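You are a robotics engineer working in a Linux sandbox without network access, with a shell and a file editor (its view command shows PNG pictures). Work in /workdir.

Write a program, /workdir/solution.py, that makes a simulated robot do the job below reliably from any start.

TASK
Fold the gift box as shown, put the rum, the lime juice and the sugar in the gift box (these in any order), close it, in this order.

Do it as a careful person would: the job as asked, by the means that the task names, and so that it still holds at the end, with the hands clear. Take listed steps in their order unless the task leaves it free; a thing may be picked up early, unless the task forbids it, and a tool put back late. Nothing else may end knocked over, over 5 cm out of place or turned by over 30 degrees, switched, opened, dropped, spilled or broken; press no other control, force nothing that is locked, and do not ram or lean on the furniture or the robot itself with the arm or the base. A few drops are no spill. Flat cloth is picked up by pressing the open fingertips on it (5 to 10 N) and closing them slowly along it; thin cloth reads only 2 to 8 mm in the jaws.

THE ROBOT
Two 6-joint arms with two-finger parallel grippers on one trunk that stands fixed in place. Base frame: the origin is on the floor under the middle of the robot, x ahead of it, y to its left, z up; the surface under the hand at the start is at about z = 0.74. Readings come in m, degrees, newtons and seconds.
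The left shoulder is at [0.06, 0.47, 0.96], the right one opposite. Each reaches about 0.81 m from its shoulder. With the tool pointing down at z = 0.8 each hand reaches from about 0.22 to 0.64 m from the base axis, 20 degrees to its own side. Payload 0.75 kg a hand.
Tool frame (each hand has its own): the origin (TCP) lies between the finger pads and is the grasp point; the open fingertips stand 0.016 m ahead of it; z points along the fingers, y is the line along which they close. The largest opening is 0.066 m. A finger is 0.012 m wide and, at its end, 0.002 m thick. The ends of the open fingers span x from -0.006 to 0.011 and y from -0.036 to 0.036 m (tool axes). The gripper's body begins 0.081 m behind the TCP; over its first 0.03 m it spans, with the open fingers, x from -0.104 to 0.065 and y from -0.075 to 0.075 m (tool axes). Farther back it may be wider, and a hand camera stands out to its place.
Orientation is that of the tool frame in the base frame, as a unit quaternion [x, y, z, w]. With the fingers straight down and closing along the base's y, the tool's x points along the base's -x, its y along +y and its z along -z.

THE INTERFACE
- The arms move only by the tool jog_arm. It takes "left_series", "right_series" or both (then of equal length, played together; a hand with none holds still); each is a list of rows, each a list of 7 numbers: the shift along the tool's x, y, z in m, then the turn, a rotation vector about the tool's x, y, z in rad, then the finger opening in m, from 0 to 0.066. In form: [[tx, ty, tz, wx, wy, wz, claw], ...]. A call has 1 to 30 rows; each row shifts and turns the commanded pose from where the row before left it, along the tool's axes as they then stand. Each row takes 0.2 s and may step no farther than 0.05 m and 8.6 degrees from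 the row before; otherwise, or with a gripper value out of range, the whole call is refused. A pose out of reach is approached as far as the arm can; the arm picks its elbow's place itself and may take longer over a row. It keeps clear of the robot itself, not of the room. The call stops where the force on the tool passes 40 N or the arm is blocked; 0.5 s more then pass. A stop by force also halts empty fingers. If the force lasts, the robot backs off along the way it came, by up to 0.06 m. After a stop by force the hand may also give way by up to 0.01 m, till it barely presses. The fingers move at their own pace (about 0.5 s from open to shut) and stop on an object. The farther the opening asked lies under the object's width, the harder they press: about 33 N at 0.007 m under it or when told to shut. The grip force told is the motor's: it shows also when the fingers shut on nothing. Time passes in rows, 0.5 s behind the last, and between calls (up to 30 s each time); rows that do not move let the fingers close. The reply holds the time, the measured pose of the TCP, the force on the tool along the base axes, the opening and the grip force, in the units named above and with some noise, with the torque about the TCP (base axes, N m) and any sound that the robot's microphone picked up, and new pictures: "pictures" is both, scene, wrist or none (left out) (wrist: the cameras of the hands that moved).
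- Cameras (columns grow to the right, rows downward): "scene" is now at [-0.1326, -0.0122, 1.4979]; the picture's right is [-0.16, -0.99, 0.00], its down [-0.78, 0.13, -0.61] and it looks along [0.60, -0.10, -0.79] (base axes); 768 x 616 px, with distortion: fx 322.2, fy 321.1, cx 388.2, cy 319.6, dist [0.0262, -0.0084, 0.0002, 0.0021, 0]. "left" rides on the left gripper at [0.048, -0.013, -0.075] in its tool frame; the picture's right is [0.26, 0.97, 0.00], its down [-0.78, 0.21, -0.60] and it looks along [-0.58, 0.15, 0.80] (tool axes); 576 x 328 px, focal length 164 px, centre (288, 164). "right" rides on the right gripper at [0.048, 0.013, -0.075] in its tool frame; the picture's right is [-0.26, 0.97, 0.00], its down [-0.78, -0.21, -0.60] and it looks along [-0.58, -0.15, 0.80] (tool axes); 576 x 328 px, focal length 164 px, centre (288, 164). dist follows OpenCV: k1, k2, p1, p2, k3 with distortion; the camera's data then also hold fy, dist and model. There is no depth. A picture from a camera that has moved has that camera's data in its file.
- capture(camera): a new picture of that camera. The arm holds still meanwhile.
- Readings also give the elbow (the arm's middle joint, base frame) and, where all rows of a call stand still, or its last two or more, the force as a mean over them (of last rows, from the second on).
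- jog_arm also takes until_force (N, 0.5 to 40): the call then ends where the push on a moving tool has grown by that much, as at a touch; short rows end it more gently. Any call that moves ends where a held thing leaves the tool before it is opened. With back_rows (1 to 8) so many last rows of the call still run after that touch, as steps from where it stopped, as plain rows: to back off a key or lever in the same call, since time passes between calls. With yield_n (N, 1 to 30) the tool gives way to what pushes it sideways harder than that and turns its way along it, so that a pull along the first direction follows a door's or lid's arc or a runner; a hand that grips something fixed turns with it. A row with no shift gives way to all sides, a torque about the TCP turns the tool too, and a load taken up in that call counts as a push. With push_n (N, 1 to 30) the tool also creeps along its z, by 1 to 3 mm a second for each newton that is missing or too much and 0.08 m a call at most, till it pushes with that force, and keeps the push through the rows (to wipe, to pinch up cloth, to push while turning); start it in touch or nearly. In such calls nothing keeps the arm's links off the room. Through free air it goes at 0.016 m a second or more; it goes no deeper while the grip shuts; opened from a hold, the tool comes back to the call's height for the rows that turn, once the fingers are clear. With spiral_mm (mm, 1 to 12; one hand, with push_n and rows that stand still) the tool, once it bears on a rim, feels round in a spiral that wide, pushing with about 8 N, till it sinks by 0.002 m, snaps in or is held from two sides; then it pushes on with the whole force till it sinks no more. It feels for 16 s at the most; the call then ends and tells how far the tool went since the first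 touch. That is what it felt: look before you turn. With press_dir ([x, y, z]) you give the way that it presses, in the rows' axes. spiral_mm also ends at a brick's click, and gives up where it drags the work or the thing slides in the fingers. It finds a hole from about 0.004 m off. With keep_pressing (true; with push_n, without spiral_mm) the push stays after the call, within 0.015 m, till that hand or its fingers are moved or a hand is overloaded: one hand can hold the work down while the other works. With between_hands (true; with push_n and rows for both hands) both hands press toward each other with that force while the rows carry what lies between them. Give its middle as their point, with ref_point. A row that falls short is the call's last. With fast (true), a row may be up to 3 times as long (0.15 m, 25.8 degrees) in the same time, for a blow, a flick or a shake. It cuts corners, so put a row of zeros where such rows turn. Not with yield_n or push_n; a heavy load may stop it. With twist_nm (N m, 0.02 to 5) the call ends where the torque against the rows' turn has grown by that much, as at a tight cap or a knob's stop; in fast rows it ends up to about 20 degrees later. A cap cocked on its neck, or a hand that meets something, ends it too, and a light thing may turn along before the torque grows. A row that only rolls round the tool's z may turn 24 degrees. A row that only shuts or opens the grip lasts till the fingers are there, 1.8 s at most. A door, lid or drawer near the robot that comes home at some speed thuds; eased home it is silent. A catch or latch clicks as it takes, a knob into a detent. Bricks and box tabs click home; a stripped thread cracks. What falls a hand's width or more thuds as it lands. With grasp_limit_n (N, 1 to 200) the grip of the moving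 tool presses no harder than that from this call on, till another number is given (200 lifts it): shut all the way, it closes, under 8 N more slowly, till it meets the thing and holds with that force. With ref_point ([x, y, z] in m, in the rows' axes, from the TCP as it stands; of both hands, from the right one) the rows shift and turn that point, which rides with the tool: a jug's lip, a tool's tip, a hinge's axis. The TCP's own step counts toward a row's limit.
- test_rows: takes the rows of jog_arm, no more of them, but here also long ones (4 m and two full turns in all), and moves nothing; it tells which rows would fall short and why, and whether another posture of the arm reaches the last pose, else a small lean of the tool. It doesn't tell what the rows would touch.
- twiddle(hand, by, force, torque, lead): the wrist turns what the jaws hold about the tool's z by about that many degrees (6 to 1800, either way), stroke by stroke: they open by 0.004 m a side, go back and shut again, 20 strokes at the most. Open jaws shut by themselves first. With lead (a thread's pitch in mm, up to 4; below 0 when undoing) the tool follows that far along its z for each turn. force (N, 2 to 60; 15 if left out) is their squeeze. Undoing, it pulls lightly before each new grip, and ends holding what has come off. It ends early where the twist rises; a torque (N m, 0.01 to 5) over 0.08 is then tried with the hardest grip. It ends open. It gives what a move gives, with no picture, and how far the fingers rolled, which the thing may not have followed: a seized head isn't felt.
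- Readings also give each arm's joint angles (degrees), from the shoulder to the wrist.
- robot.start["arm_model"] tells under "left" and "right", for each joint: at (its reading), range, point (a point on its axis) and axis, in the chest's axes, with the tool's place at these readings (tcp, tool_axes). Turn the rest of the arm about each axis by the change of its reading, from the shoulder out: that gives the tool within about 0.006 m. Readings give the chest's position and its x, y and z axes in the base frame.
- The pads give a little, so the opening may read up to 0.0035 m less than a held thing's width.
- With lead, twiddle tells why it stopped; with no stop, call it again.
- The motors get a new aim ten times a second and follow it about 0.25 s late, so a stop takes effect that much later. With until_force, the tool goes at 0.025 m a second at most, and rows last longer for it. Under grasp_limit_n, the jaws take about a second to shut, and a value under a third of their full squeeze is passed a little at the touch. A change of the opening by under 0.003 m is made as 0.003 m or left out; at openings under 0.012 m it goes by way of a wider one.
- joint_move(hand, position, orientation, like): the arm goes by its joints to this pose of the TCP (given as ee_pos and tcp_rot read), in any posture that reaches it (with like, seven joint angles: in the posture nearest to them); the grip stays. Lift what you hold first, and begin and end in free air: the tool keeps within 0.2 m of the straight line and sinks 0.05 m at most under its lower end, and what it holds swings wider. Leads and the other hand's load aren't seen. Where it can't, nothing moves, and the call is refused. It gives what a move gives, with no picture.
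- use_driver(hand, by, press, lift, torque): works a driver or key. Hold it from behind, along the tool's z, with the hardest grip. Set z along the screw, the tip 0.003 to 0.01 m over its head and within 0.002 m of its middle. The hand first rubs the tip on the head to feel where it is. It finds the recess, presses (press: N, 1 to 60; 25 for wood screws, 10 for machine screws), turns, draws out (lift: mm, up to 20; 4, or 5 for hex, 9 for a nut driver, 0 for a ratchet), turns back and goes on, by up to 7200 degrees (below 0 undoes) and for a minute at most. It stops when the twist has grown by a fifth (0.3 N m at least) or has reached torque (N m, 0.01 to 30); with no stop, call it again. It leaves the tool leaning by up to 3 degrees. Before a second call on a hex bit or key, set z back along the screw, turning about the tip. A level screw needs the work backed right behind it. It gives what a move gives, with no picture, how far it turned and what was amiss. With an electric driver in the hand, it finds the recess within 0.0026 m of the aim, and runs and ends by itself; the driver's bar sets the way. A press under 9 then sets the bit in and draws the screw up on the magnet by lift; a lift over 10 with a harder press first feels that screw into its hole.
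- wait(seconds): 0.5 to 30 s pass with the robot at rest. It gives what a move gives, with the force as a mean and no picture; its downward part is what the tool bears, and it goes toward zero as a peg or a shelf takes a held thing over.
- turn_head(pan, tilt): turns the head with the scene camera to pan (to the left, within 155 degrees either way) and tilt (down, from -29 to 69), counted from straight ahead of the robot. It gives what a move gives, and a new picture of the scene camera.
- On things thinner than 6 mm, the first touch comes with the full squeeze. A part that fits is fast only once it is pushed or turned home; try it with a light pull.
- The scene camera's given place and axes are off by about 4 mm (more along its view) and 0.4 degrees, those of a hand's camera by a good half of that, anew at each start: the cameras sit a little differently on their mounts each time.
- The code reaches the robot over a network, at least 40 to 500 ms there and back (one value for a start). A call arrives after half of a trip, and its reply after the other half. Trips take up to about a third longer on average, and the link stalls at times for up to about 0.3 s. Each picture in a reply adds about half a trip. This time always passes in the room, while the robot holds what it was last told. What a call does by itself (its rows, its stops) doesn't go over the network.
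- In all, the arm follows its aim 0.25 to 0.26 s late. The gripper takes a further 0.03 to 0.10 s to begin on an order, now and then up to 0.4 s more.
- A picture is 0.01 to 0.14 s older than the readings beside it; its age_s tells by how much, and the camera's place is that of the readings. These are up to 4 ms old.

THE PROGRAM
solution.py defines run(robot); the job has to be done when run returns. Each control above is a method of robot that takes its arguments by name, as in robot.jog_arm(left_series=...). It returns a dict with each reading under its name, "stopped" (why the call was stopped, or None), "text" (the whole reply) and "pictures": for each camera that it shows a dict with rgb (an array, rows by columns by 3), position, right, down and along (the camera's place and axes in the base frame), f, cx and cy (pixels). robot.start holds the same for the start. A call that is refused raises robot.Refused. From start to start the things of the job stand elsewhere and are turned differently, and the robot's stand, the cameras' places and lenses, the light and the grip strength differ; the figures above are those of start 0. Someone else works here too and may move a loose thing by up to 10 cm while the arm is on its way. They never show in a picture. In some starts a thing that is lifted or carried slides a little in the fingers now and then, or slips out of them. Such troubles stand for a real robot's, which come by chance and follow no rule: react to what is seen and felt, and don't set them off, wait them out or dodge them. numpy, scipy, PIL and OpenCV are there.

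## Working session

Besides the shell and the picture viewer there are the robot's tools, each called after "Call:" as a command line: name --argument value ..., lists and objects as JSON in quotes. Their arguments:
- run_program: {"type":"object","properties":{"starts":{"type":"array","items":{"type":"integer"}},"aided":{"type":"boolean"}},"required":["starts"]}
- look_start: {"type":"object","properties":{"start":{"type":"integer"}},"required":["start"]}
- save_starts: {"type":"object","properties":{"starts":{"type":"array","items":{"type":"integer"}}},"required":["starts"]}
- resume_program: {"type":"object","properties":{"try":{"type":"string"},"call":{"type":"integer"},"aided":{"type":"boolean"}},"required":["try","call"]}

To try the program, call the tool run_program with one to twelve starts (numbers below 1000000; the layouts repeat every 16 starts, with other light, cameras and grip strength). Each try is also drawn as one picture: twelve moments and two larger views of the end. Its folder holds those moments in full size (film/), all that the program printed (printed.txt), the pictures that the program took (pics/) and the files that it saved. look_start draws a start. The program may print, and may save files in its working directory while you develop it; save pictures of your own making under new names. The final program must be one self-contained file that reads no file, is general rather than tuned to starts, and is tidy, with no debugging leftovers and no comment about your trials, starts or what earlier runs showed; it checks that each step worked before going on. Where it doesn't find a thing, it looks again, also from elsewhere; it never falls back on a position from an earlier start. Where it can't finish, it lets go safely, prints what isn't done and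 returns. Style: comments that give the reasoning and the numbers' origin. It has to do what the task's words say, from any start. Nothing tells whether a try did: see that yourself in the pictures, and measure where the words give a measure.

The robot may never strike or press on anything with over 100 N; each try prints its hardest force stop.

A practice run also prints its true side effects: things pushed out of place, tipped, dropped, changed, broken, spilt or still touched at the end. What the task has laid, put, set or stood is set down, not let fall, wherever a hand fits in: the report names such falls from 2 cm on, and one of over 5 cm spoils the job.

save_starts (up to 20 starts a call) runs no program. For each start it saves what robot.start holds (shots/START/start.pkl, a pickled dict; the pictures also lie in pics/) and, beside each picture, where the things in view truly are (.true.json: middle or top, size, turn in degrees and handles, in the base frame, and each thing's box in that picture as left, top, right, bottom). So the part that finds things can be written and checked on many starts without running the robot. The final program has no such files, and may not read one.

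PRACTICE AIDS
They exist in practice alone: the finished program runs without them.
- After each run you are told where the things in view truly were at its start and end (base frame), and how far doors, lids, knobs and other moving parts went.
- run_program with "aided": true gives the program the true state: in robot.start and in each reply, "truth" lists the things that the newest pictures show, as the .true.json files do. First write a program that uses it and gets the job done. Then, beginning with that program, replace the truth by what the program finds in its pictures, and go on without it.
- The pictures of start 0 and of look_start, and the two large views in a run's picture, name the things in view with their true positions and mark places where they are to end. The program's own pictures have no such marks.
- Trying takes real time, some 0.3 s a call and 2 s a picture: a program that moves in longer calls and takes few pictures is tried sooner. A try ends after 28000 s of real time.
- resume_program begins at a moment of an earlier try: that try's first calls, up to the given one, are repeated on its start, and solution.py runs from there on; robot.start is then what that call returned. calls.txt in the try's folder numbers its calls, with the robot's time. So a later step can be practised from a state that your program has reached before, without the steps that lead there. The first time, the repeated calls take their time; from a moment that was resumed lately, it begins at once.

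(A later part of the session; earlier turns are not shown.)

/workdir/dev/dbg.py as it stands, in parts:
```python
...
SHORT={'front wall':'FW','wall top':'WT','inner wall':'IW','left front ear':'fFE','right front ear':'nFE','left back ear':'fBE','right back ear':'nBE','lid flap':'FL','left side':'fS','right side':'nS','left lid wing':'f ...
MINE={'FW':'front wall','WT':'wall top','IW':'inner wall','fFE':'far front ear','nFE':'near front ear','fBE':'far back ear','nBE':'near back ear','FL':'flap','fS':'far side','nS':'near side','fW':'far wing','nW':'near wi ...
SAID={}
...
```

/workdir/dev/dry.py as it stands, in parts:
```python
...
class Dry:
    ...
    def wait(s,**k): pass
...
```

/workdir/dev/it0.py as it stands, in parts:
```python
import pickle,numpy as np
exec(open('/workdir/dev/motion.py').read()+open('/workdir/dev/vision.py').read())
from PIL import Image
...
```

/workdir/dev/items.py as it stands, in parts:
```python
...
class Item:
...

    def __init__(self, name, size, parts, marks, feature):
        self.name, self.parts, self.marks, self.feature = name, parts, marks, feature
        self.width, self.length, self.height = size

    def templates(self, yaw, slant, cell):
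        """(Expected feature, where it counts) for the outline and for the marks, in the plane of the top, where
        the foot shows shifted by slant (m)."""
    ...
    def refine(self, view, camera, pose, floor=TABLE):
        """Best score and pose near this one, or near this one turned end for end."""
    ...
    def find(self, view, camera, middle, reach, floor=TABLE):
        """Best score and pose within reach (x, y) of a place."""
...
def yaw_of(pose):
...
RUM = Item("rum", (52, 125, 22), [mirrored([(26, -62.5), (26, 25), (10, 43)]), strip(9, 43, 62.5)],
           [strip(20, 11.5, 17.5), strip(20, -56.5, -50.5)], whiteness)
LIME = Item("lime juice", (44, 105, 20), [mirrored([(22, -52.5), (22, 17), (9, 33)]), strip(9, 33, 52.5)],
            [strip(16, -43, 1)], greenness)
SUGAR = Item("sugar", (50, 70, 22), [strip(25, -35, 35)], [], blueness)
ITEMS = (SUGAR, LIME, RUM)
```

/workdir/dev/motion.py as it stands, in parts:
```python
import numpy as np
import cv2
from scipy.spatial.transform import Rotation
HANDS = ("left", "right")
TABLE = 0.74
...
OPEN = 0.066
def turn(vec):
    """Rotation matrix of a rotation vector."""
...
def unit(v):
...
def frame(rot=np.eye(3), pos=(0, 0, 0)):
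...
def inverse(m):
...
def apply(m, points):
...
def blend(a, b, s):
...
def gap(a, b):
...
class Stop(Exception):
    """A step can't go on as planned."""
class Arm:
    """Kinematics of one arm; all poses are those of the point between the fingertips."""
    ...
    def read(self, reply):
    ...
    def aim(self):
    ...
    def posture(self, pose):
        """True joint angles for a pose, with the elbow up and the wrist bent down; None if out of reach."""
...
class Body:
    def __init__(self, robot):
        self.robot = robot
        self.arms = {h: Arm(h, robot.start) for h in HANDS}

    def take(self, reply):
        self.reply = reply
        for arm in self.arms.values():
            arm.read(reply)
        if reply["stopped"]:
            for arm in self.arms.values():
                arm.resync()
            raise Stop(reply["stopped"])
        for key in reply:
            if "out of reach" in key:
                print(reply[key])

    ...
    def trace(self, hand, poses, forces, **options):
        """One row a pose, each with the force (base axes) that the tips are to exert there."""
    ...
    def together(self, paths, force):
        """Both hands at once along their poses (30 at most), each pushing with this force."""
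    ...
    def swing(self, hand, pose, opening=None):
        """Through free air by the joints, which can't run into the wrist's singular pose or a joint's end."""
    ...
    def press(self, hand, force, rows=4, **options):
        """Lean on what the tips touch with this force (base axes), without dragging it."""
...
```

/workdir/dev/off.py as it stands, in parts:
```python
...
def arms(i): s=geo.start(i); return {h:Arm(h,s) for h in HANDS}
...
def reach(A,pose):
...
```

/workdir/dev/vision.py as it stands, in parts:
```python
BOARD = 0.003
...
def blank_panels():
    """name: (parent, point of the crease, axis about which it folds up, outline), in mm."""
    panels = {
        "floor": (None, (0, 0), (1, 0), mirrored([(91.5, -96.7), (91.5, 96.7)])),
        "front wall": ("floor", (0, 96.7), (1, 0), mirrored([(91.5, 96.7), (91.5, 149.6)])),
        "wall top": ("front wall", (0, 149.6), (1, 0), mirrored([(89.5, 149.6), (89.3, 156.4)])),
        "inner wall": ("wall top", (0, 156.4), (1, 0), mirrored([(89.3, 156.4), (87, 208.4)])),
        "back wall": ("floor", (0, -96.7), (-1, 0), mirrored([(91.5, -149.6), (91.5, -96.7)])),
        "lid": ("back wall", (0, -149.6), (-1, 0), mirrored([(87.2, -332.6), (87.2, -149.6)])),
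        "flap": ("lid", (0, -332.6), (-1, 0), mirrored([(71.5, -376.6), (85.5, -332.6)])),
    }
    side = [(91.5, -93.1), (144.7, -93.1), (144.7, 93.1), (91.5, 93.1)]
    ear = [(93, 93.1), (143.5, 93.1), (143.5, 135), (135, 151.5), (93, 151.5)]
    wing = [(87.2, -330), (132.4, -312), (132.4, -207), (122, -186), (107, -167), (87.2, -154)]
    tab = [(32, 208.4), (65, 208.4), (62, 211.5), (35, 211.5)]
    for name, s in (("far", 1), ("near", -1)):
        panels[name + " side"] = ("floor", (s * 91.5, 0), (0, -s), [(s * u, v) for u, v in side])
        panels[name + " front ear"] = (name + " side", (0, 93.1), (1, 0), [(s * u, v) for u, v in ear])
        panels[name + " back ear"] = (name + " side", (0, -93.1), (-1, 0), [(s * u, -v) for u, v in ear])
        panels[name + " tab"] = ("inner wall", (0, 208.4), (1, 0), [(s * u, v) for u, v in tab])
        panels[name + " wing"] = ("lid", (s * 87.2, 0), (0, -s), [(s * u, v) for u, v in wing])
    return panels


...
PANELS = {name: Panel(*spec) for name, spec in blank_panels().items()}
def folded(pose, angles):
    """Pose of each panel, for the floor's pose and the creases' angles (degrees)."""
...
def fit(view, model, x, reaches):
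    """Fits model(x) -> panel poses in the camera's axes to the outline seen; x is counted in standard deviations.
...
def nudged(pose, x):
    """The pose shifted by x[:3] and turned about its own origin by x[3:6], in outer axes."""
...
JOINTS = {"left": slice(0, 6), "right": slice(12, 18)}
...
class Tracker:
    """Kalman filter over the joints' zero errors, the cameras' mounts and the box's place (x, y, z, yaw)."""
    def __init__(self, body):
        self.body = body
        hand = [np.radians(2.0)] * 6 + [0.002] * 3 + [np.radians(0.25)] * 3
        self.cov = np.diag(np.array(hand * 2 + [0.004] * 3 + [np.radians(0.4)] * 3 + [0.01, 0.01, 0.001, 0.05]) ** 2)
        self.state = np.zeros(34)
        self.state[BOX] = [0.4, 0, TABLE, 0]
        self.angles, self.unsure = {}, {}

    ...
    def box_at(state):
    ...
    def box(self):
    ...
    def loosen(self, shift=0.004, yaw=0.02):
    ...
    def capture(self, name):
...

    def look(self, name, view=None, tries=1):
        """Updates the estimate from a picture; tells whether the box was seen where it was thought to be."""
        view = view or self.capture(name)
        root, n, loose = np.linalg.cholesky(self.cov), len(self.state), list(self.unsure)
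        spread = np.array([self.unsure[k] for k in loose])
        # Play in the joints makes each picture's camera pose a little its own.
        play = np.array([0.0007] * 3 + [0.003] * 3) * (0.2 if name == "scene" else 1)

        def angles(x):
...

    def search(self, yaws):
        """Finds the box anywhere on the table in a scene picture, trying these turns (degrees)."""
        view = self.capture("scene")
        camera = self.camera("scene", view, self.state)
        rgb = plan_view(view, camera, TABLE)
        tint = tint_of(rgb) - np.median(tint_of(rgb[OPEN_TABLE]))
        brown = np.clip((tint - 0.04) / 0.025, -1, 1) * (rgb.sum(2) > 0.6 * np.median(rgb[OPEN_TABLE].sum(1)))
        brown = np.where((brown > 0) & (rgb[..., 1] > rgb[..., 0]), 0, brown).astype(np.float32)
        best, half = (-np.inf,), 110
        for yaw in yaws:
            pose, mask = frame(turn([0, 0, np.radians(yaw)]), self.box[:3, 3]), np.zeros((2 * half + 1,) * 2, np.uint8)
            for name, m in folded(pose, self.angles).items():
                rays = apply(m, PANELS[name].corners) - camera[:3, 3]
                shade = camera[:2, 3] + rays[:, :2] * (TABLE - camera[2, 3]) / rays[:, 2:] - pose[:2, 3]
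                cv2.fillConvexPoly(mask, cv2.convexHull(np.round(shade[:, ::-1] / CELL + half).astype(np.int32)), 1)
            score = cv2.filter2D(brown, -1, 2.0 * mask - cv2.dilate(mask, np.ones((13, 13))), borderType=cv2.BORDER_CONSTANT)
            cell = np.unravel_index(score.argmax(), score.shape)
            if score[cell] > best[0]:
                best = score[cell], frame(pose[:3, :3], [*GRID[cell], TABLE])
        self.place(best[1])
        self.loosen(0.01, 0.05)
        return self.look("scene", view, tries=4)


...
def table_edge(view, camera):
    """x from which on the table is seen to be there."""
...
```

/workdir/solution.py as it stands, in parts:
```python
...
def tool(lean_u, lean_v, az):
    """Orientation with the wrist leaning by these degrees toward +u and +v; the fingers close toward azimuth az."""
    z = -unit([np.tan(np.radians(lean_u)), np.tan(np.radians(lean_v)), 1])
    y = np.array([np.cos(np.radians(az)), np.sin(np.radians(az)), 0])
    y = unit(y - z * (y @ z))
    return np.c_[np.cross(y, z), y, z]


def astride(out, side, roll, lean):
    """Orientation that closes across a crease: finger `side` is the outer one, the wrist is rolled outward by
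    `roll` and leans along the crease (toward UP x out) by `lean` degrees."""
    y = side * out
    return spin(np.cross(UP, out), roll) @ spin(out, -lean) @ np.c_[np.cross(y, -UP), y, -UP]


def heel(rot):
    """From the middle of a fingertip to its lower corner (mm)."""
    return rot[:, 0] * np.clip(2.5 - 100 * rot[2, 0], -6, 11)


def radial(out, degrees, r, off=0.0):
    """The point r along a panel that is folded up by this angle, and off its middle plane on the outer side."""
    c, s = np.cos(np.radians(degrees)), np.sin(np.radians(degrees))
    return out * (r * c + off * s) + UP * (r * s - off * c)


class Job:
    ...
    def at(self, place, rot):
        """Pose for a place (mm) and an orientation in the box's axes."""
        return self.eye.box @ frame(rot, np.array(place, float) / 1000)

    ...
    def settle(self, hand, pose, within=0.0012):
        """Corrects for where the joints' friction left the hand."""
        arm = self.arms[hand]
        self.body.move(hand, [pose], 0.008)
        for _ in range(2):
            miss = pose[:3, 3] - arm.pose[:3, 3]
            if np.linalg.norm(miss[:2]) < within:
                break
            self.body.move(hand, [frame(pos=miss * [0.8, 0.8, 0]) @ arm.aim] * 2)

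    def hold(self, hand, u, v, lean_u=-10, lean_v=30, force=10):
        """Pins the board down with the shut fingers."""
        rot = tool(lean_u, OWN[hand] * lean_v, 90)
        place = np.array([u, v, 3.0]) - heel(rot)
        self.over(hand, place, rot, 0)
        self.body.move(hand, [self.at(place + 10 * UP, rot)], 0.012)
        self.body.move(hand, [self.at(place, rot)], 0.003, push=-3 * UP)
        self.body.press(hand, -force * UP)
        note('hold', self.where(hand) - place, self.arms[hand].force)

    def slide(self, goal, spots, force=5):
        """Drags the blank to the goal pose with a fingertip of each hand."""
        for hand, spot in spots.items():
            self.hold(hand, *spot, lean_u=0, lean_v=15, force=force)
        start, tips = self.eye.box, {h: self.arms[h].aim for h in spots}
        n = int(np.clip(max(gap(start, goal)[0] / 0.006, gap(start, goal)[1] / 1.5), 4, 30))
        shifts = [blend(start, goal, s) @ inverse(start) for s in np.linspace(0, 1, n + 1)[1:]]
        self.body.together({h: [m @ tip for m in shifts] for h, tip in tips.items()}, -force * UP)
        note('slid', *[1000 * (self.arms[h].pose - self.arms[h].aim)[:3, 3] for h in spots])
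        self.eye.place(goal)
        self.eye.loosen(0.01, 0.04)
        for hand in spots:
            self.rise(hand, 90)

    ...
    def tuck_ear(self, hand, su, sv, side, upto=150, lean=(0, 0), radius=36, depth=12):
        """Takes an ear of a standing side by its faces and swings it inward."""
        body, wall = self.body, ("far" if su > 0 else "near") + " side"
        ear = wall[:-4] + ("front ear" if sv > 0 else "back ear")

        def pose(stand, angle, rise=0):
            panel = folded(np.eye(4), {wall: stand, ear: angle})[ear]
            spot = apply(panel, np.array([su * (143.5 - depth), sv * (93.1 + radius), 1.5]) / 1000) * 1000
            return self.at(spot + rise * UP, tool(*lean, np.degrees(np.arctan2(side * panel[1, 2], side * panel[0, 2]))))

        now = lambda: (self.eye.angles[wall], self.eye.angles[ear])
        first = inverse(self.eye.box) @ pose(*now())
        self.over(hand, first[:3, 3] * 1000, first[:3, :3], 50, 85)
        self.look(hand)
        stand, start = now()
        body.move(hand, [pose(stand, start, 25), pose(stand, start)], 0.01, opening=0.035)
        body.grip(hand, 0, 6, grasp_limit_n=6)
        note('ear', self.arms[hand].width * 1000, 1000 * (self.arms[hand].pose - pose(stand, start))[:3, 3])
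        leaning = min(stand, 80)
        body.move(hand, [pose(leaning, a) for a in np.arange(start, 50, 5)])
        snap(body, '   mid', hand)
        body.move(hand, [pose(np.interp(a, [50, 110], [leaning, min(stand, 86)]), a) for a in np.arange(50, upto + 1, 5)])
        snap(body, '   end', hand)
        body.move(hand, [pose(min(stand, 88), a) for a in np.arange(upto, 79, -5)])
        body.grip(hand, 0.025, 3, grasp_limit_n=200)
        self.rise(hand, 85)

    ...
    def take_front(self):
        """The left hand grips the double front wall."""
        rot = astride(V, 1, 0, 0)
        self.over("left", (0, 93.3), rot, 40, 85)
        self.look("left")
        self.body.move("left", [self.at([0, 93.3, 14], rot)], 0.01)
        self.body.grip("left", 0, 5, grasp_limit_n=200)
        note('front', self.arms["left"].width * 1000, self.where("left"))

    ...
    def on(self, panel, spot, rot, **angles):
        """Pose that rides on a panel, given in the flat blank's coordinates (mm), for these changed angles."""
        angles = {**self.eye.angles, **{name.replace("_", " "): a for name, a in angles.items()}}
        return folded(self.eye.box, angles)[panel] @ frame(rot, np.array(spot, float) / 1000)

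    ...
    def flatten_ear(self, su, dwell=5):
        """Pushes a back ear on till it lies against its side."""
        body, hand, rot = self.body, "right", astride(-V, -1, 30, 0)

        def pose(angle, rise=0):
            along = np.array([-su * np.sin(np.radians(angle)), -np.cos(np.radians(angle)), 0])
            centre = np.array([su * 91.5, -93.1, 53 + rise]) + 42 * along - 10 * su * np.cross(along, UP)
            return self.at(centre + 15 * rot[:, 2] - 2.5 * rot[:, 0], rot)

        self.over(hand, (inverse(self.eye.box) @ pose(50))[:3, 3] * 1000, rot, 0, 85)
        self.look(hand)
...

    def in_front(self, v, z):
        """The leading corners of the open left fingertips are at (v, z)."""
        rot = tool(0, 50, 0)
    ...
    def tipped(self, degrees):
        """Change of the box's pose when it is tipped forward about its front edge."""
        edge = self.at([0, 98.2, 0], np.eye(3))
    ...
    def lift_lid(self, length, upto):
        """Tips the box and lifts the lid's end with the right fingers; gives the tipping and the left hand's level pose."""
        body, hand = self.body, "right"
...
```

```bash
cd /workdir; python3 - <<'E'
s=open('dev/vision.py').read()
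a=s.index('    def look(self, name'); b=s.index('    def search(self')
s=s[:a]+'''    def expect(self, spread, angles):
        """Takes these creases to stand at these angles, give or take spread (degrees)."""
        self.angles.update(angles)
        self.unsure.update(dict.fromkeys(angles, spread))

    def look(self, name, view=None, tries=1, options=({},)):
        """Updates the estimate from a picture; tells whether the box was seen where it was thought to be.

        options are other states of the creases that may hold; the one that explains the outline best is kept."""
        view = view or self.capture(name)
        unsure = {k: spread for k, spread in self.unsure.items() if spread} | {k: 8.0 for option in options for k in option}
        root, n, spread = np.linalg.cholesky(self.cov), len(self.state), np.array(list(unsure.values()))
        # Play in the joints makes each picture's camera pose a little its own.
        play = np.array([0.0007] * 3 + [0.003] * 3) * (0.2 if name == "scene" else 1)

        def angles(x, option):
            known = self.angles | option
            return known | {k: known[k] + d for k, d in zip(unsure, x[n + 6:] * spread)}

        def model(x, option):
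            state = self.state + root @ x[:n]
            camera = nudged(self.camera(name, view, state), x[n:n + 6] * play)
            return folded(inverse(camera) @ self.box_at(state), angles(x, option))

        fits = []
        for i in range(tries + 1):
            guess = np.r_[np.random.default_rng(i).normal(size=n) * (i > 1), np.zeros(6 + len(unsure))]
            reaches = [10, 6, 3, 3] if i == 0 else [30, 30, 20, 12, 6, 3, 3]
            fits += [(*fit(view, lambda x: model(x, option), guess, reaches), option) for option in options]
            x, cov, agree, total, option = max(fits, key=lambda f: f[2] - 0.5 * (f[3] - f[2]) - 0.5 * f[0] @ f[0])
            if agree > 0.75 * total:
                break
        good = agree >= 40 and agree > 0.4 * total
        self.last = (name, agree, total, round(float(np.linalg.norm(x)), 1), good)
        self.shown = (view, model(x, option))
        if good:
            self.angles = angles(x, option)
            self.unsure |= dict(zip(unsure, np.maximum(spread * np.sqrt(np.diag(cov))[n + 6:], 2.0)))
            self.state, self.cov = self.state + root @ x[:n], root @ cov[:n, :n] @ root.T
            for hand, arm in self.body.arms.items():
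                arm.error = self.state[JOINTS[hand]].copy()
        return good

'''+s[b:]
s=s.replace("self.angles, self.unsure = {}, {}","self.angles, self.unsure = dict.fromkeys(PANELS, 0.0), {}")
s=s.replace('''    def search(self, yaws):''','''    def search(self, yaws, options=({},)):''').replace('return self.look("scene", view, tries=4)','return self.look("scene", view, 4, options)')
open('dev/vision.py','w').write(s)
s=open('dev/items.py').read()
s=s.replace('def __init__(self, name, size, parts, marks, feature):','def __init__(self, name, size, parts, marks, feature, least, place):')
s=s.replace('self.width, self.length, self.height = size','''self.width, self.length, self.height = size
        self.least = least
        self.place = frame(turn([0, 0, np.pi]), [place[0] / 1000, place[1] / 1000, BOARD])
        self.corners = np.array([(x / 1000, y / 1000, 0) for outline in parts for x, y in outline])''')
s=s.replace('whiteness)\nLIME','whiteness, 0.56, (44, 14))\nLIME').replace('greenness)\nSUGAR','greenness, 0.5, (-46, 24))\nSUGAR').replace('[], blueness)','[], blueness, 0.66, (-5, -55))')
open('dev/items.py','w').write(s)
E
cat > dev/job.py <<'E'


U, V, UP = np.eye(3)
OWN = {"left": 1, "right": -1}
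SIDE = {1: "far", -1: "near"}


def spin(axis, degrees):
    return turn(np.asarray(axis, float) * np.radians(degrees))


def spot(x, y, yaw=0.0):
    return frame(spin(UP, yaw), [x, y, TABLE])


def lifted(pose, height):
    return frame(pos=height / 1000 * UP) @ pose


def tool(lean_u, lean_v, az):
    """Orientation with the wrist leaning by these degrees toward +u and +v; the fingers close toward azimuth az."""
    z = -unit([np.tan(np.radians(lean_u)), np.tan(np.radians(lean_v)), 1])
    y = np.array([np.cos(np.radians(az)), np.sin(np.radians(az)), 0])
    y = unit(y - z * (y @ z))
    return np.c_[np.cross(y, z), y, z]


def astride(out, side, roll, lean):
    """Orientation that closes across a crease: finger `side` is the outer one, the wrist is rolled outward by
    `roll` and leans along the crease (toward UP x out) by `lean` degrees."""
    y = side * out
    return spin(np.cross(UP, out), roll) @ spin(out, -lean) @ np.c_[np.cross(y, -UP), y, -UP]


def heel(rot):
    """From the middle of a fingertip to its lower corner (mm)."""
    return rot[:, 0] * np.clip(2.5 - 100 * rot[2, 0], -6, 11)


def radial(out, degrees, r, off=0.0):
    """The point r along a panel that is folded up by this angle, and off its middle plane on the outer side."""
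    c, s = np.cos(np.radians(degrees)), np.sin(np.radians(degrees))
    return out * (r * c + off * s) + UP * (r * s - off * c)


def need(condition, otherwise):
    if not condition:
        raise Stop(otherwise)


class Bench:
    """What all steps share: places in the box's axes, looking, parking, and moving the box."""

    def __init__(self, robot):
        self.robot, self.body = robot, Body(robot)
        self.arms, self.eye = self.body.arms, Tracker(self.body)
        self.edge = 0.25

    def at(self, place, rot):
        """Pose for a place (mm) and an orientation in the box's axes."""
        return self.eye.box @ frame(rot, np.array(place, float) / 1000)

    def on(self, panel, place, rot, angles):
        """Pose that rides on a panel, given in the flat blank's coordinates (mm), for these changed angles."""
        return folded(self.eye.box, self.eye.angles | angles)[panel] @ frame(rot, np.array(place, float) / 1000)

    def where(self, hand):
        return apply(inverse(self.eye.box), self.arms[hand].pose[:3, 3]) * 1000

    def force(self, force):
        return self.eye.box[:3, :3] @ np.asarray(force, float)

    def holds(self, hand, least, most):
        return least < self.arms[hand].width * 1000 < most

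    def rise(self, hand, height):
        pose = self.arms[hand].aim
        if pose[2, 3] < TABLE + height / 1000 - 0.002:
            self.body.move(hand, [frame(pose[:3, :3], [*pose[:2, 3], TABLE + height / 1000])], 0.015)

    def over(self, hand, pose, opening, height=85):
        """Brings the hand over a pose, above the walls."""
        self.rise(hand, height)
        self.body.swing(hand, frame(pose[:3, :3], [*pose[:2, 3], TABLE + height / 1000]), opening / 1000)

    def park(self, hand, x=0.33, y=0.42):
        pose = frame(tool(0, 0, 90), [x, OWN[hand] * y, TABLE + 0.22])
        if gap(self.arms[hand].aim, pose)[0] > 0.03:
            self.rise(hand, 110)
            self.body.swing(hand, pose)

    def release(self, hand, by=12):
        self.body.grip(hand, min(OPEN, self.arms[hand].width + by / 1000), grasp_limit_n=200)

    def withdraw(self):
        """Lets go and takes both hands away, each first backward along its fingers."""
        for hand in ("right", "left"):
            arm = self.arms[hand]
            for move in (lambda: self.release(hand) if arm.width > 0.001 else None,
                         lambda: self.body.move(hand, [arm.aim @ frame(pos=-0.04 * UP)], 0.01), lambda: self.park(hand)):
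                try:
                    move()
                except Stop as stop:
                    print("on the way back:", stop)

    def settle(self, hand, pose, within=0.0012):
        """Corrects for where the joints' friction left the hand."""
        arm = self.arms[hand]
        self.body.move(hand, [pose], 0.008)
        for _ in range(2):
            miss = pose[:3, 3] - arm.pose[:3, 3]
            if np.linalg.norm(miss[:2]) < within:
                break
            self.body.move(hand, [frame(pos=miss * [0.8, 0.8, 0]) @ arm.aim] * 2)

    def look(self, camera, options=({},)):
        self.eye.loosen()
        seen = self.eye.look(camera, None, 3, options) or self.eye.look("scene", None, 3, options)
        need(seen, "the box isn't seen where it was")

    def gauge(self, camera, panel, angles):
        """Measures a crease that may stand near any of these angles."""
        self.look(camera, [{panel: angle} for angle in angles])
        return self.eye.angles[panel]

    def locate(self):
        """Finds the box anew, from other places of the hands and the head if need be."""
        yaws = np.degrees(yaw_of(self.eye.box)) + np.arange(-48, 49, 4)
        for x, y, pan in ((0.33, 0.42, 0), (0.25, 0.6, 12), (0.45, 0.62, -12)):
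            for hand in HANDS:
                self.park(hand, x, y)
            self.robot.turn_head(pan=pan, tilt=55)
            if self.eye.search(yaws):
                return
        raise Stop("the box isn't found")

    def calibrate(self):
        """Shows the blank to each hand's camera in six postures, which tells the joints' zero errors."""
        for hand, s in OWN.items():
            seen = 0
            for x, y, z, lean_u, lean_v, az in ((300, 130, 150, 15, 0, 50), (340, 220, 120, 0, 0, 0), (350, 100, 110, 0, 30, 0),
                                                (400, 130, 110, -25, 10, 80), (430, 180, 100, 0, 10, 20), (330, 40, 100, -10, 35, -20)):
                self.body.swing(hand, frame(tool(lean_u, s * lean_v, 90 + s * (az - 90)), [x / 1000, s * y / 1000, TABLE + z / 1000]), OPEN)
                seen += self.eye.look(hand, tries=6)
            self.park(hand)
            need(seen >= 3, f"the {hand} camera doesn't show the blank")
        view = self.eye.capture("scene")
        self.edge = table_edge(view, self.eye.camera("scene", view, self.eye.state))

    def hold(self, hand, u, v, lean_u=-10, lean_v=30, force=10):
        """Pins the board down with the shut fingers."""
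        rot = tool(lean_u, OWN[hand] * lean_v, 90)
        pose = self.at(np.array([u, v, 3.0]) - heel(rot), rot)
        self.over(hand, pose, 0)
        self.body.move(hand, [lifted(pose, 10)], 0.012)
        self.body.move(hand, [pose], 0.003, push=-3 * UP)
        self.body.press(hand, -force * UP)

    def slide(self, goal, force=6):
        """Drags the blank to the goal pose with a fingertip of each hand."""
        for _ in range(4):
            shift, angle = gap(self.eye.box, goal)
            if shift < 0.008 and angle < 2.5:
                return
            for hand, v in (("left", 130), ("right", -200)):
                x = apply(self.eye.box, v / 1000 * V)[0]
                self.hold(hand, np.clip((0.38 - x) * 1000, -60, 60), v, lean_u=0, lean_v=15, force=force)
            start, tips = self.eye.box, {hand: arm.aim for hand, arm in self.arms.items()}
            n = int(np.clip(max(shift / 0.006, angle / 1.5), 4, 30))
            shifts = [blend(start, goal, s) @ inverse(start) for s in np.linspace(0, 1, n + 1)[1:]]
            self.body.together({hand: [m @ tip for m in shifts] for hand, tip in tips.items()}, -force * UP)
            self.eye.place(goal)
            self.eye.loosen(0.01, 0.04)
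            for hand in HANDS:
                self.park(hand)
            self.look("scene")
        raise Stop("the blank doesn't slide to its place")

    def take_front(self):
        """The left hand grips the double front wall."""
        pose = lambda: self.at([0, 93.3, 14], astride(V, 1, 0, 0))
        if not (self.holds("left", 6, 11) and gap(self.arms["left"].pose, pose())[0] < 0.015):
            self.over("left", pose(), 40)
            self.look("left")
            self.body.move("left", [pose()], 0.01)
            self.body.grip("left", 0, 5, grasp_limit_n=200)
            need(self.holds("left", 6, 11), "the fingers missed the front wall")

    def carry(self, goal):
        """Drags the box by its front wall, and keeps hold of it."""
        self.take_front()
        grip = inverse(self.eye.box) @ self.arms["left"].aim
        goal = frame(goal[:3, :3], [*goal[:2, 3], self.eye.box[2, 3]])
        self.body.move("left", [blend(self.eye.box, goal, s) @ grip for s in np.linspace(0, 1, 4 + int(gap(self.eye.box, goal)[1] / 3))[1:]], 0.01)
        self.eye.place(self.arms["left"].pose @ inverse(grip))

    def work_place(self, near=False):
        """Where the box lies for the work. For its near side it lies farther out, clear of the robot's plate."""
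        return spot(max(0.392, self.edge + 0.135) if near else max(0.362, self.edge + 0.09), 0.08)


class Tray(Bench):
    """Folds the sides, the ears and the front wall."""

    def pinch_ear(self, su, hover):
        """Lifts a flat front ear: one finger presses the side by the crease, the other takes the ear's end and rolls up."""
        hand, arm, body = "left", self.arms["left"], self.body
        width, down, squeeze, upto, side = 58.4, 10, 8, 44, -su
        level = np.degrees(np.arcsin((3 - hover) / 66))
        middle, trim = np.array([su * 112, 93.1 + width + 2.5 - 33, 0]), 0.0
        rot = lambda roll: spin(-U, level + trim + roll) @ spin(UP, 2 * side) @ astride(V, side, 0, 2)
        self.over(hand, self.at(middle, rot(0)), 66, 75)
        body.move(hand, [self.at(middle + 18 * V + 32 * UP, rot(0))], 0.012, grasp_limit_n=200)
        self.look(hand)
        body.move(hand, [self.at(middle + 24 * UP, rot(0))], 0.008)
        self.settle(hand, self.at(middle + 9 * UP, rot(0)))
        body.move(hand, [frame(pos=[0, 0, TABLE + 0.002 - arm.aim[2, 3]]) @ arm.aim], 0.003, push=-3 * UP)
        for _ in range(4):
            body.move(hand, [self.at(self.where(hand), rot(0))] * 2, push=-down * UP)
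            body.press(hand, -down * UP, 1)
            miss = level + np.degrees(np.arcsin(side * arm.pose[2, 1]))
            if abs(miss) < 0.25:
                break
            trim += miss
        body.grip(hand, 0, 8, grasp_limit_n=squeeze)
        need(self.holds(hand, width - 4, 65), "the fingers slid over the ear")
        half = arm.width * 500
        pivot, angles = self.where(hand) - half * V, np.arange(2, upto + 1, 2)
        self.eye.expect(8, {SIDE[su] + " front ear": 19})
        body.trace(hand, [self.at(pivot + radial(V, t, half), rot(-t)) for t in angles],
                   [-UP * (down + squeeze * np.sin(np.radians(t))) for t in angles])
        body.grip(hand, OPEN, 2, grasp_limit_n=200)
        body.move(hand, [self.at(pivot + radial(V, upto, half) + radial(V, upto + 70, 15), rot(-upto))], 0.004)
        body.move(hand, [frame(self.at(pivot, rot(-0.6 * upto))[:3, :3], [*arm.aim[:2, 3], TABLE + 0.07])], 0.012)

    def sweep(self, hand, crease, width, measure, upto, roll, lean, dwell=1.0):
        """Folds a panel along the box's side, whose edge stands off the table, with the inner face of the outer finger.

        measure looks and gives the angle at which that edge stands."""
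        body, su = self.body, int(np.sign(crease[0]))
        out, side, crease = su * U, -su * OWN[hand], np.array([*crease, 1.5])

        def pose(angle, start, shift=np.zeros(3)):
            rho = np.interp(angle, [50, 130], [roll, 0])
            rot = astride(out, side, rho, lean)
            depth = np.clip((radial(out, start, width, 1.5)[2] - 2) / np.cos(np.radians(roll)), 6, 15)
            tip = radial(out, angle, width, 1.5) - np.interp(angle, [min(start, 65), 70], [depth, 11]) * radial(out, max(angle, 90 - rho), 1)
            return self.at(crease + tip + shift - heel(rot) - 33 * side * rot[:, 1], rot)

        def push(angle):
            return self.force(radial(out, angle + 90, 1.2 + angle / 40) - out * np.interp(angle, [35, 70], [3, 0]))

        self.over(hand, pose(25, 25, 10 * out), 66, 90)
        body.move(hand, [pose(25, 25, 10 * out + 60 * UP)], 0.012, grasp_limit_n=200)
        start = min(measure(), 65)
        body.move(hand, [pose(start, start, 10 * out + 25 * UP), pose(start, start, 10 * out), pose(start, start, 2 * out)], 0.006)
        body.move(hand, [pose(start, start)] * 3, push=push(start))
        angles = np.arange(start, upto + 1, 3)[1:]
        body.trace(hand, [pose(a, start) for a in angles], [push(a) for a in angles])
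        self.robot.wait(seconds=dwell)
        body.move(hand, [pose(a, start) for a in np.arange(upto, min(70, upto - 30), -9)])
        self.rise(hand, 90)

    def fold_side(self, su):
        wall, ear, angles = SIDE[su] + " side", SIDE[su] + " front ear", lambda: self.eye.angles
        roll, lean = (10, 20) if su > 0 else (15, -25)

        def ear_edge():
            need(self.gauge("left", ear, (0, 20, 45)) > 9, "the ear lies flat")
            return angles()[wall] + np.degrees(np.arctan(27 * np.sin(np.radians(min(angles()[ear], 25))) / 52))

        def side_edge():
            need(self.gauge("left", wall, (0, 22, 45, 80)) > 10, "the side lies flat")
            return angles()[wall]

        self.slide(self.work_place(near=su < 0))
        self.hold("right", su * 10, -60)
        if angles()[wall] <= 10:
            if angles()[ear] <= 9:
                self.pinch_ear(su, (0, -0.8, 0.8, -1.6, 0.4)[self.attempt % 5])
            self.sweep("left", (su * 91.5, 118), 52, ear_edge, 66, roll, lean)
            self.eye.expect(12, {wall: 24, ear: 25})
        self.sweep("left", (su * 91.5, 40), 53.2, side_edge, 168, roll, lean)
        self.eye.expect(20, {ear: -10, SIDE[su] + " back ear": -10})
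        need(self.gauge("left", wall, (22, 50, 84)) > 70, "the side doesn't stand")

    def tuck_ear(self, su, sv):
        """Takes an ear of a standing side by its faces and swings it inward."""
        body, wall = self.body, SIDE[su] + " side"
        ear, hand = SIDE[su] + (" front ear" if sv > 0 else " back ear"), "left" if sv > 0 else "right"
        lean = (-5, -6) if su > 0 > sv else (0, 0)

        def pose(stand, angle):
            panel = folded(np.eye(4), {wall: stand, ear: angle})[ear]
            place = apply(panel, np.array([su * 131.5, sv * 129.1, 1.5]) / 1000) * 1000
            return self.at(place, tool(*lean, np.degrees(np.arctan2(*(-su * sv * panel[1::-1, 2])))))

        self.over(hand, pose(self.eye.angles[wall], self.eye.angles[ear]), 55)
        self.look(hand, [{ear: a} for a in (-30, 0, 30, 75)] if self.attempt else [{}])
        stand, start = self.eye.angles[wall], self.eye.angles[ear]
        body.move(hand, [lifted(pose(stand, start), 25), pose(stand, start)], 0.01, opening=0.045)
        body.grip(hand, 0, 6, grasp_limit_n=6)
        need(self.holds(hand, 1, 8), "the fingers missed the ear")
        self.eye.expect(4, {ear: 75})
        lean_out = lambda a: np.interp(a, [50, 110], [min(stand, 80), min(stand, 86)])
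        body.move(hand, [pose(lean_out(a), a) for a in np.arange(start, 148, 5)])
        need(self.holds(hand, 1, 8), "the ear slipped from the fingers")
        body.move(hand, [pose(min(stand, 88), a) for a in np.arange(145, 79, -5)])
        self.release(hand, 22)
        self.rise(hand, 85)

    def tuck_ears(self, sv):
        """One hand pins the far end of the blank while the other tucks both ears of its own end."""
        self.slide(self.work_place())
        pinning = "right" if sv > 0 else "left"
        self.park("left" if sv > 0 else "right")
        self.hold(pinning, 0, -sv * 125)
        for su in (1, -1):
            if (su, sv) not in self.tucked:
                self.tuck_ear(su, sv)
                self.tucked.add((su, sv))

    def front_pose(self, v, z, roll, opening=0.0):
        """The inner fingertip of the left hand is at (v, z)."""
        rot = astride(V, 1, roll, 0)
        return self.at(np.array([-10, v, z]) + rot[:, 1] * opening / 2, rot)

    def take_near_side(self):
        rot = astride(-U, -1, 0, 22)
        pose = lambda stand, back=0: self.at(np.array([-91.5, -15, 1.5]) + radial(-U, stand, 37.2) - back * rot[:, 2], rot)
        self.over("right", pose(self.eye.angles["near side"], 45), 50)
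        self.look("right")
        stand = self.eye.angles["near side"]
        self.body.move("right", [pose(stand, 30), pose(stand)], 0.01, opening=0.035)
        self.body.grip("right", 0, 6, grasp_limit_n=200)
        need(self.holds("right", 1, 6), "the fingers missed the near side")
        self.body.move("right", [pose(90)] * 2)
        return pose(90)

    def fold_front(self):
        body, hand, pose = self.body, "left", self.front_pose
        self.slide(self.work_place())
        self.park("right")
        self.over(hand, pose(228, 35, 35), 0)
        body.move(hand, [pose(228, 35, 35)], 0.012)
        self.look(hand)
        body.move(hand, [pose(222, 4, 35)], 0.008)
        held = self.take_near_side()
        body.move("right", [lifted(held, 30)], 0.006)
        body.move(hand, [pose(212, 3, 35), pose(203, 6, 35)], 0.003)
        body.move("right", [held], 0.005)
        body.press("right", -8 * UP)
        tip = lambda a: np.array([0, 96.7, 1.5]) + radial(V, a, 111, 4) - np.interp(a, [10, 60, 90], [8, 13, 20]) * radial(V, max(a, 72), 1)
        body.move(hand, [pose(*tip(a)[1:], np.interp(a, [50, 90], [35, 22])) for a in np.arange(10, 91, 2.5)], push=self.force(-2 * V))
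        for v, z, roll, opening in ((84, 92, 22, 0), (70, 86, 22, 20), (60, 74, 22, 48), (56, 60, 22, 48), (58, 47, 18, 44),
                                    (64, 35, 10, 36), (73, 24, 4, 27), (80, 18, 0, 20)):
            body.move(hand, [pose(v, z, roll, opening)], 0.004, opening=opening / 1000)
        body.grip(hand, 0, 5, grasp_limit_n=200)
        body.move(hand, [pose(84, 20, 8, 14)] * 3)
        clicks = body.clicks
        for _ in range(3):
            body.grip(hand, 0.025)
            body.move(hand, [pose(81, 7, 0, 25)], 0.004)
            body.grip(hand, 0, 6)
            need(self.holds(hand, 6, 14), "the inner wall isn't between the fingers")
            body.move(hand, [pose(88.5, 8.4, -5, 9)] * 3)
            if body.clicks >= clicks + 2:
                break
        for each in HANDS:
            self.release(each, 25)
            self.rise(each, 85)
        self.park("right")
        locked = {"front wall": 90, "wall top": 82, "inner wall": 99}
        self.eye.expect(0, locked | {f"{s} {p}": 90 for s in SIDE.values() for p in ("side", "front ear")})
        need(body.clicks >= clicks + 2, "the tabs didn't click home")

    def flatten_ear(self, su):
        """Pushes a back ear on till it lies against its side."""
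        body, hand, rot = self.body, "right", astride(-V, -1, 30, 0)

        def pose(angle):
            along = np.array([-su * np.sin(np.radians(angle)), -np.cos(np.radians(angle)), 0])
            centre = np.array([su * 91.5, -93.1, 53]) + 42 * along - 10 * su * np.cross(along, UP)
            return self.at(centre + 15 * rot[:, 2] - 2.5 * rot[:, 0], rot)

        self.carry(self.work_place())
        self.over(hand, pose(50), 0)
        self.look(hand)
        body.move(hand, [pose(50)], 0.01)
        angles = np.arange(55, 176, 5)
        body.trace(hand, [pose(a) for a in angles], [self.force(su * np.clip((a - 150) / 10, 0, 1) * U) for a in angles])
        self.robot.wait(seconds=3)
        body.move(hand, [pose(a) for a in np.arange(175, 69, -10)] + [lifted(pose(70), 45)])
        self.eye.expect(0, {SIDE[su] + " back ear": 100})


class Lid(Tray):
    """Folds the wings, the flap and the back wall, and closes the box."""

    def tipped(self, degrees):
        """Change of the box's pose when it is tipped forward about its front edge."""
        edge = self.at([0, 98.2, 0], np.eye(3))
        return edge @ frame(spin(U, -degrees)) @ inverse(edge)

    def behind(self, tip, roll=45):
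        """The shut right fingertips are at this place, with the wrist leaning back."""
        rot = astride(-V, -1, roll, 0)
        return self.at(np.array(tip) - 2.5 * rot[:, 0], rot)

    def under_lid(self, length, angle):
        return self.behind(np.array([0, -149.6, 1.5]) + radial(-V, angle, length, 3) - 25 * radial(-V, max(angle, 65), 1), 42)

    def lift_lid(self, length, upto):
        """Tips the box and lifts the lid's end with the right fingers; gives the tipping and the left hand's level pose."""
        body, hand = self.body, "right"
        self.carry(self.work_place())
        held, start = self.arms["left"].aim, self.eye.angles["lid"] - 3
        first = lambda: frame(pos=self.force(-0.03 * V)) @ self.tipped(8) @ self.under_lid(length, start)
        self.rise(hand, 110)
        body.swing(hand, lifted(first(), 70), 0)
        self.look(hand)
        tipped = self.tipped(8)
        body.move("left", [tipped @ held], 0.02)
        body.move(hand, [first(), tipped @ self.under_lid(length, start)], 0.01)
        body.move(hand, [tipped @ self.under_lid(length, a) for a in np.arange(start, upto + 1, 2.5)])
        return tipped, held

    def raise_lid(self):
        body = self.body
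        tipped, held = self.lift_lid(227, 120)
        self.robot.wait(seconds=10)
        body.move("right", [tipped @ self.under_lid(227, a) for a in np.arange(120, 35, -5)])
        body.move("right", [frame(pos=self.force([0, -0.05, 0.02])) @ self.arms["right"].aim])
        body.move("left", [held] * 3)
        self.eye.expect(3, {"back wall": 0, "flap": 0})
        need(self.gauge("scene", "lid", (5, 30, 54)) > 35, "the lid doesn't stay up")

    def fold_wing(self, su):
        body, hand, wing = self.body, "right", SIDE[su] + " wing"
        rot = spin(UP, su * (15 + 5 * su)) @ np.c_[-U, UP, V]
        pose = lambda a, back=0: self.on(wing, [su * 121, -304 - back, 1.5], rot, {wing: a})
        self.take_front()
        body.swing(hand, pose(self.eye.angles[wing], 90), 0.05)
        self.eye.expect(4, {"lid": self.eye.angles["lid"]})
        self.look(hand, [{wing: a} for a in (0, 35, 74)] if self.attempt else [{}])
        start = self.eye.angles[wing]
        body.move(hand, [pose(start)], 0.012)
        body.grip(hand, 0, 4, grasp_limit_n=200)
        need(self.holds(hand, 0.8, 6), "the fingers missed the wing")
        self.eye.expect(6, {wing: 74})
        body.move(hand, [pose(a) for a in np.arange(start, 141, 5)])
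        self.robot.wait(seconds=2)
        need(self.holds(hand, 0.8, 6), "the wing slipped from the fingers")
        body.move(hand, [pose(a) for a in np.arange(140, 70, -6)])
        body.grip(hand, 0.03, 2)
        body.move(hand, [pose(70, 90)], 0.015)

    def fold_flap(self):
        body, hand = self.body, "right"
        pose = lambda lid, flap, back=0: self.on("flap", [0, -358 - back, 1.5], np.c_[-U, UP, V], {"lid": lid, "flap": flap})
        now = lambda: np.array([self.eye.angles["lid"], self.eye.angles["flap"]])
        self.take_front()
        body.swing(hand, pose(*now(), 55), 0.05)
        self.eye.expect(4, {"lid": self.eye.angles["lid"]})
        self.look(hand)
        body.move(hand, [pose(*now())], 0.012)
        body.grip(hand, 0, 4, grasp_limit_n=200)
        need(self.holds(hand, 0.8, 6), "the fingers missed the flap")
        stations = [now(), (30, 50), (2, 110), (2, 85)]
        for a, b in zip(stations, stations[1:]):
            body.move(hand, [pose(*step) for step in np.linspace(a, b, int(np.abs(np.subtract(a, b)).max() / 3) + 2)[1:]])
        need(self.holds(hand, 0.8, 6), "the flap slipped from the fingers")
        # The outer finger stays on the flap while the inner one lifts away.
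        rot = astride(-V, -1, 3, 0)
        swept = lambda angle, opening: self.at(np.array([0, -332.6, 1.5]) + radial(-V, angle, 33, 1.5) + opening / 2 * rot[:, 1], rot)
        body.move(hand, [swept(88, 3)], 0.004)
        body.move(hand, [swept(92, 66)], 0.011, opening=OPEN)
        angles = np.arange(92, 143, 3)
        body.trace(hand, [swept(a, 66) for a in angles], [self.force(radial(-V, a + 90, 1.2 + a / 40)) for a in angles])
        self.robot.wait(seconds=1)
        body.move(hand, [swept(a, 66) for a in np.arange(140, 79, -8)])
        self.rise(hand, 120)
        self.eye.expect(4, {"lid": 7, "back wall": -1, "flap": 82})

    def crease_wing(self, su):
        """Folds a standing wing nearly flat on the lid, while the left hand pins the lid."""
        wing = SIDE[su] + " wing"
        if not (self.holds("left", -1, 1) and self.where("left")[2] < 15):
            self.park("right")
            self.release("left", 25)
            self.hold("left", 0, -162, 0, 35)
        self.eye.expect(2, {"lid": 1, "back wall": -1})

        def edge():
            self.look("right")
            return self.eye.angles[wing]

        self.sweep("right", (su * 87.2, -270), 45.2, edge, 160, 10, -su * 12, 3)
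        need(self.gauge("right", wing, (74, 94)) > 85, "the wing doesn't stay upright")

    def at_back_wall(self, angle, shift=np.zeros(3)):
        tip = np.array([0, -96.7, 1.5]) + radial(-V, angle, 52.9, 3) - np.interp(angle, [45, 90], [24, 14]) * radial(-V, max(angle, 62), 1)
        return self.behind(tip + shift)

    def raise_back_wall(self):
        body, hand = self.body, "right"
        self.park(hand)
        self.eye.expect(4, {"lid": 5})
        tipped, held = self.lift_lid(183, 92)
        body.move(hand, [tipped @ self.behind([0, v, z], 50) for v, z in ((-148, 140), (-152, 40))], 0.012)
        body.move(hand, [tipped @ self.at_back_wall(0, s * V) for s in (-22, 2)], 0.006)
        angles = np.arange(0, 93, 2.5)
        body.trace(hand, [tipped @ self.at_back_wall(a) for a in angles],
                   [self.force(radial(-V, a + 90, 1 + a / 30) + np.interp(a, [30, 70], [3, 0]) * V) for a in angles])
        self.robot.wait(seconds=20)
        body.move(hand, [tipped @ self.at_back_wall(a) for a in np.arange(90, 19, -6)] + [tipped @ self.behind([0, -260, 40])])
        body.move("left", [held] * 3)
        self.park(hand)
        self.look("scene", [{"back wall": wall, "lid": lid} for wall, lid in ((48, 36), (5, 40), (25, 36), (0, 5))])
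        need(self.eye.angles["back wall"] + self.eye.angles["lid"] > 65, "the back wall doesn't stay up")

    def in_front(self, v, z):
        """The leading corners of the open left fingertips are at (v, z)."""
        rot = tool(0, 50, 0)
        rot = rot if rot[2, 0] < 0 else rot @ spin(UP, 180)
        return self.at(np.array([0, v, z]) + 6 * rot[:, 0], rot)

    def on_lid(self, wall, lid, reach=14, off=0.0):
        """The shut right fingertips stand on the lid's outer face, this far from its crease."""
        tip = apply(folded(np.eye(4), {"back wall": wall, "lid": lid})["lid"], np.array([0, -149.6 - reach, -2 - off]) / 1000)
        return self.behind(tip * 1000, np.interp(wall + lid, [90, 180], [55, 30]))

    def press_lid(self, *stations):
        """Stations are the angles of back wall and lid, and the push forward and down (N)."""
        steps = np.vstack([np.linspace(a, b, 13)[1:] for a, b in zip(stations, stations[1:])])
        self.body.trace("right", [self.on_lid(wall, lid) for wall, lid, _, _ in steps],
                        [self.force(forward * V - down * UP) for _, _, forward, down in steps])

    def close(self):
        body = self.body
        self.carry(self.work_place())
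        self.release("left", 30)
        self.rise("left", 90)
        body.swing("left", self.in_front(125, 90), OPEN)
        self.eye.loosen(0.005, 0.05)
        self.look("left")
        body.move("left", [self.in_front(108, 42), self.in_front(98.2, 42)], 0.008)
        now = lambda: (self.eye.angles["back wall"], self.eye.angles["lid"])
        body.swing("right", lifted(self.on_lid(*now(), off=60), 30), 0)
        self.look("right")
        wall, lid = now()
        body.move("right", [self.on_lid(wall, lid, off=10)], 0.01)
        self.press_lid((wall, lid, 0, 0), (84, lid, 2, 0), (84, 65, 2, 3), (84, 85, 2, 6))
        body.move("left", [self.in_front(*place) for place in ((112, 45), (112, 80), (98, 80), (83, 78), (83, 70))], 0.004)
        body.move("left", [self.in_front(112, 72), self.in_front(112, 45), self.in_front(98.2, 42)], 0.006)
        self.press_lid((84, 85, 2, 6), (84, 95, 2, 10), (90, 90, 5, 14), (90, 90, 12, 20))
        body.move("right", [self.on_lid(90, 90)] * 3, push=-3 * UP)
        body.move("right", [self.on_lid(90, 90, off=10)], 0.002)
        body.move("right", [self.on_lid(90, 90, -30, 60)], 0.01)
        body.move("left", [self.in_front(130, 70)], 0.01)
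        for hand in HANDS:
            self.park(hand)
        self.robot.wait(seconds=10)
        self.look("scene", [{"back wall": wall, "lid": lid} for wall, lid in ((89, 91), (86, 75), (55, 42))])
        need(self.eye.angles["back wall"] + self.eye.angles["lid"] > 175, "the lid doesn't stay shut")


class Job(Lid):
    """Handles the things, and runs the steps."""

    def __init__(self, robot):
        super().__init__(robot)
        self.attempt, self.tucked, self.things = 0, set(), {}

    def survey(self, item):
        """Finds a thing with the scene camera, with the hands moved out of the way if need be."""
        for x, y in ((0.33, 0.42), (0.25, 0.25), (0.27, 0.62), (0.5, 0.6)):
            for hand in HANDS:
                self.park(hand, x, y)
            view = self.eye.capture("scene")
            camera = self.eye.camera("scene", view, self.eye.state)
            score, pose = max((item.find(view, camera, (0.49, s * 0.33), (0.28, 0.33)) for s in (1, -1)), key=lambda found: found[0])
            if score > item.least:
                self.things[item] = pose
                return
        raise Stop(f"the {item.name} isn't found")

    def in_reach(self, hand, *poses):
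        postures = (self.arms[hand].posture(pose) for pose in poses)
        return all(q is not None and q[2] > np.radians(22) and q[4] > np.radians(15) and abs(q[5]) < np.radians(160) for q in postures)

    @staticmethod
    def grip_on(item, roll, lean, az):
        """The fingers' pose in the thing's axes: by its heavy part, 12 mm down its sides."""
        return frame(tool(roll, lean, az), np.array([0, -10 * bool(item.marks), item.height - 12]) / 1000)

    def pick(self, hand, item, grip):
        body, pose = self.body, self.things[item]
        self.over(hand, pose @ grip, 66, 110)
        for height in (95, 45):
            for _ in range(3):
                body.move(hand, [lifted(pose @ grip, height)], 0.015, grasp_limit_n=200)
                view = self.eye.capture(hand)
                camera = self.eye.camera(hand, view, self.eye.state)
                score, seen = item.refine(view, camera, pose)
                if score < item.least:
                    score, seen = item.find(view, camera, pose[:2, 3], (0.12, 0.12))
                need(score > item.least - 0.05, f"the {item.name} isn't under the hand")
                if not item.marks and gap(seen, pose)[1] > 90:
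                    seen = seen @ frame(spin(UP, 180))
                (shift, angle), pose = gap(seen, pose), seen
                self.things[item] = pose
                need(angle < 60, f"the {item.name} lies another way round")
                if shift < 0.02 and angle < 10:
                    break
        self.settle(hand, lifted(pose @ grip, 22), 0.002)
        body.move(hand, [pose @ grip], 0.005)
        body.grip(hand, 0, 6, grasp_limit_n=22)
        need(self.holds(hand, item.width - 6, item.width + 4), f"the fingers missed the {item.name}")

    def convey(self, hand, goal):
        """Along a straight line, turning about the upright the way round that the wrist allows."""
        arm = self.arms[hand]
        start, q = arm.aim, arm.goal + arm.error
        angle, end = yaw_of(goal @ inverse(start)), arm.posture(goal)
        need(end is not None, f"the {hand} hand can't reach {goal[:3, 3].round(3)}")
        wrist = (end[0] - q[0]) * arm.axes[0, 2] - (end[5] - q[5])
        angle += 2 * np.pi * round((wrist - angle) / (2 * np.pi))
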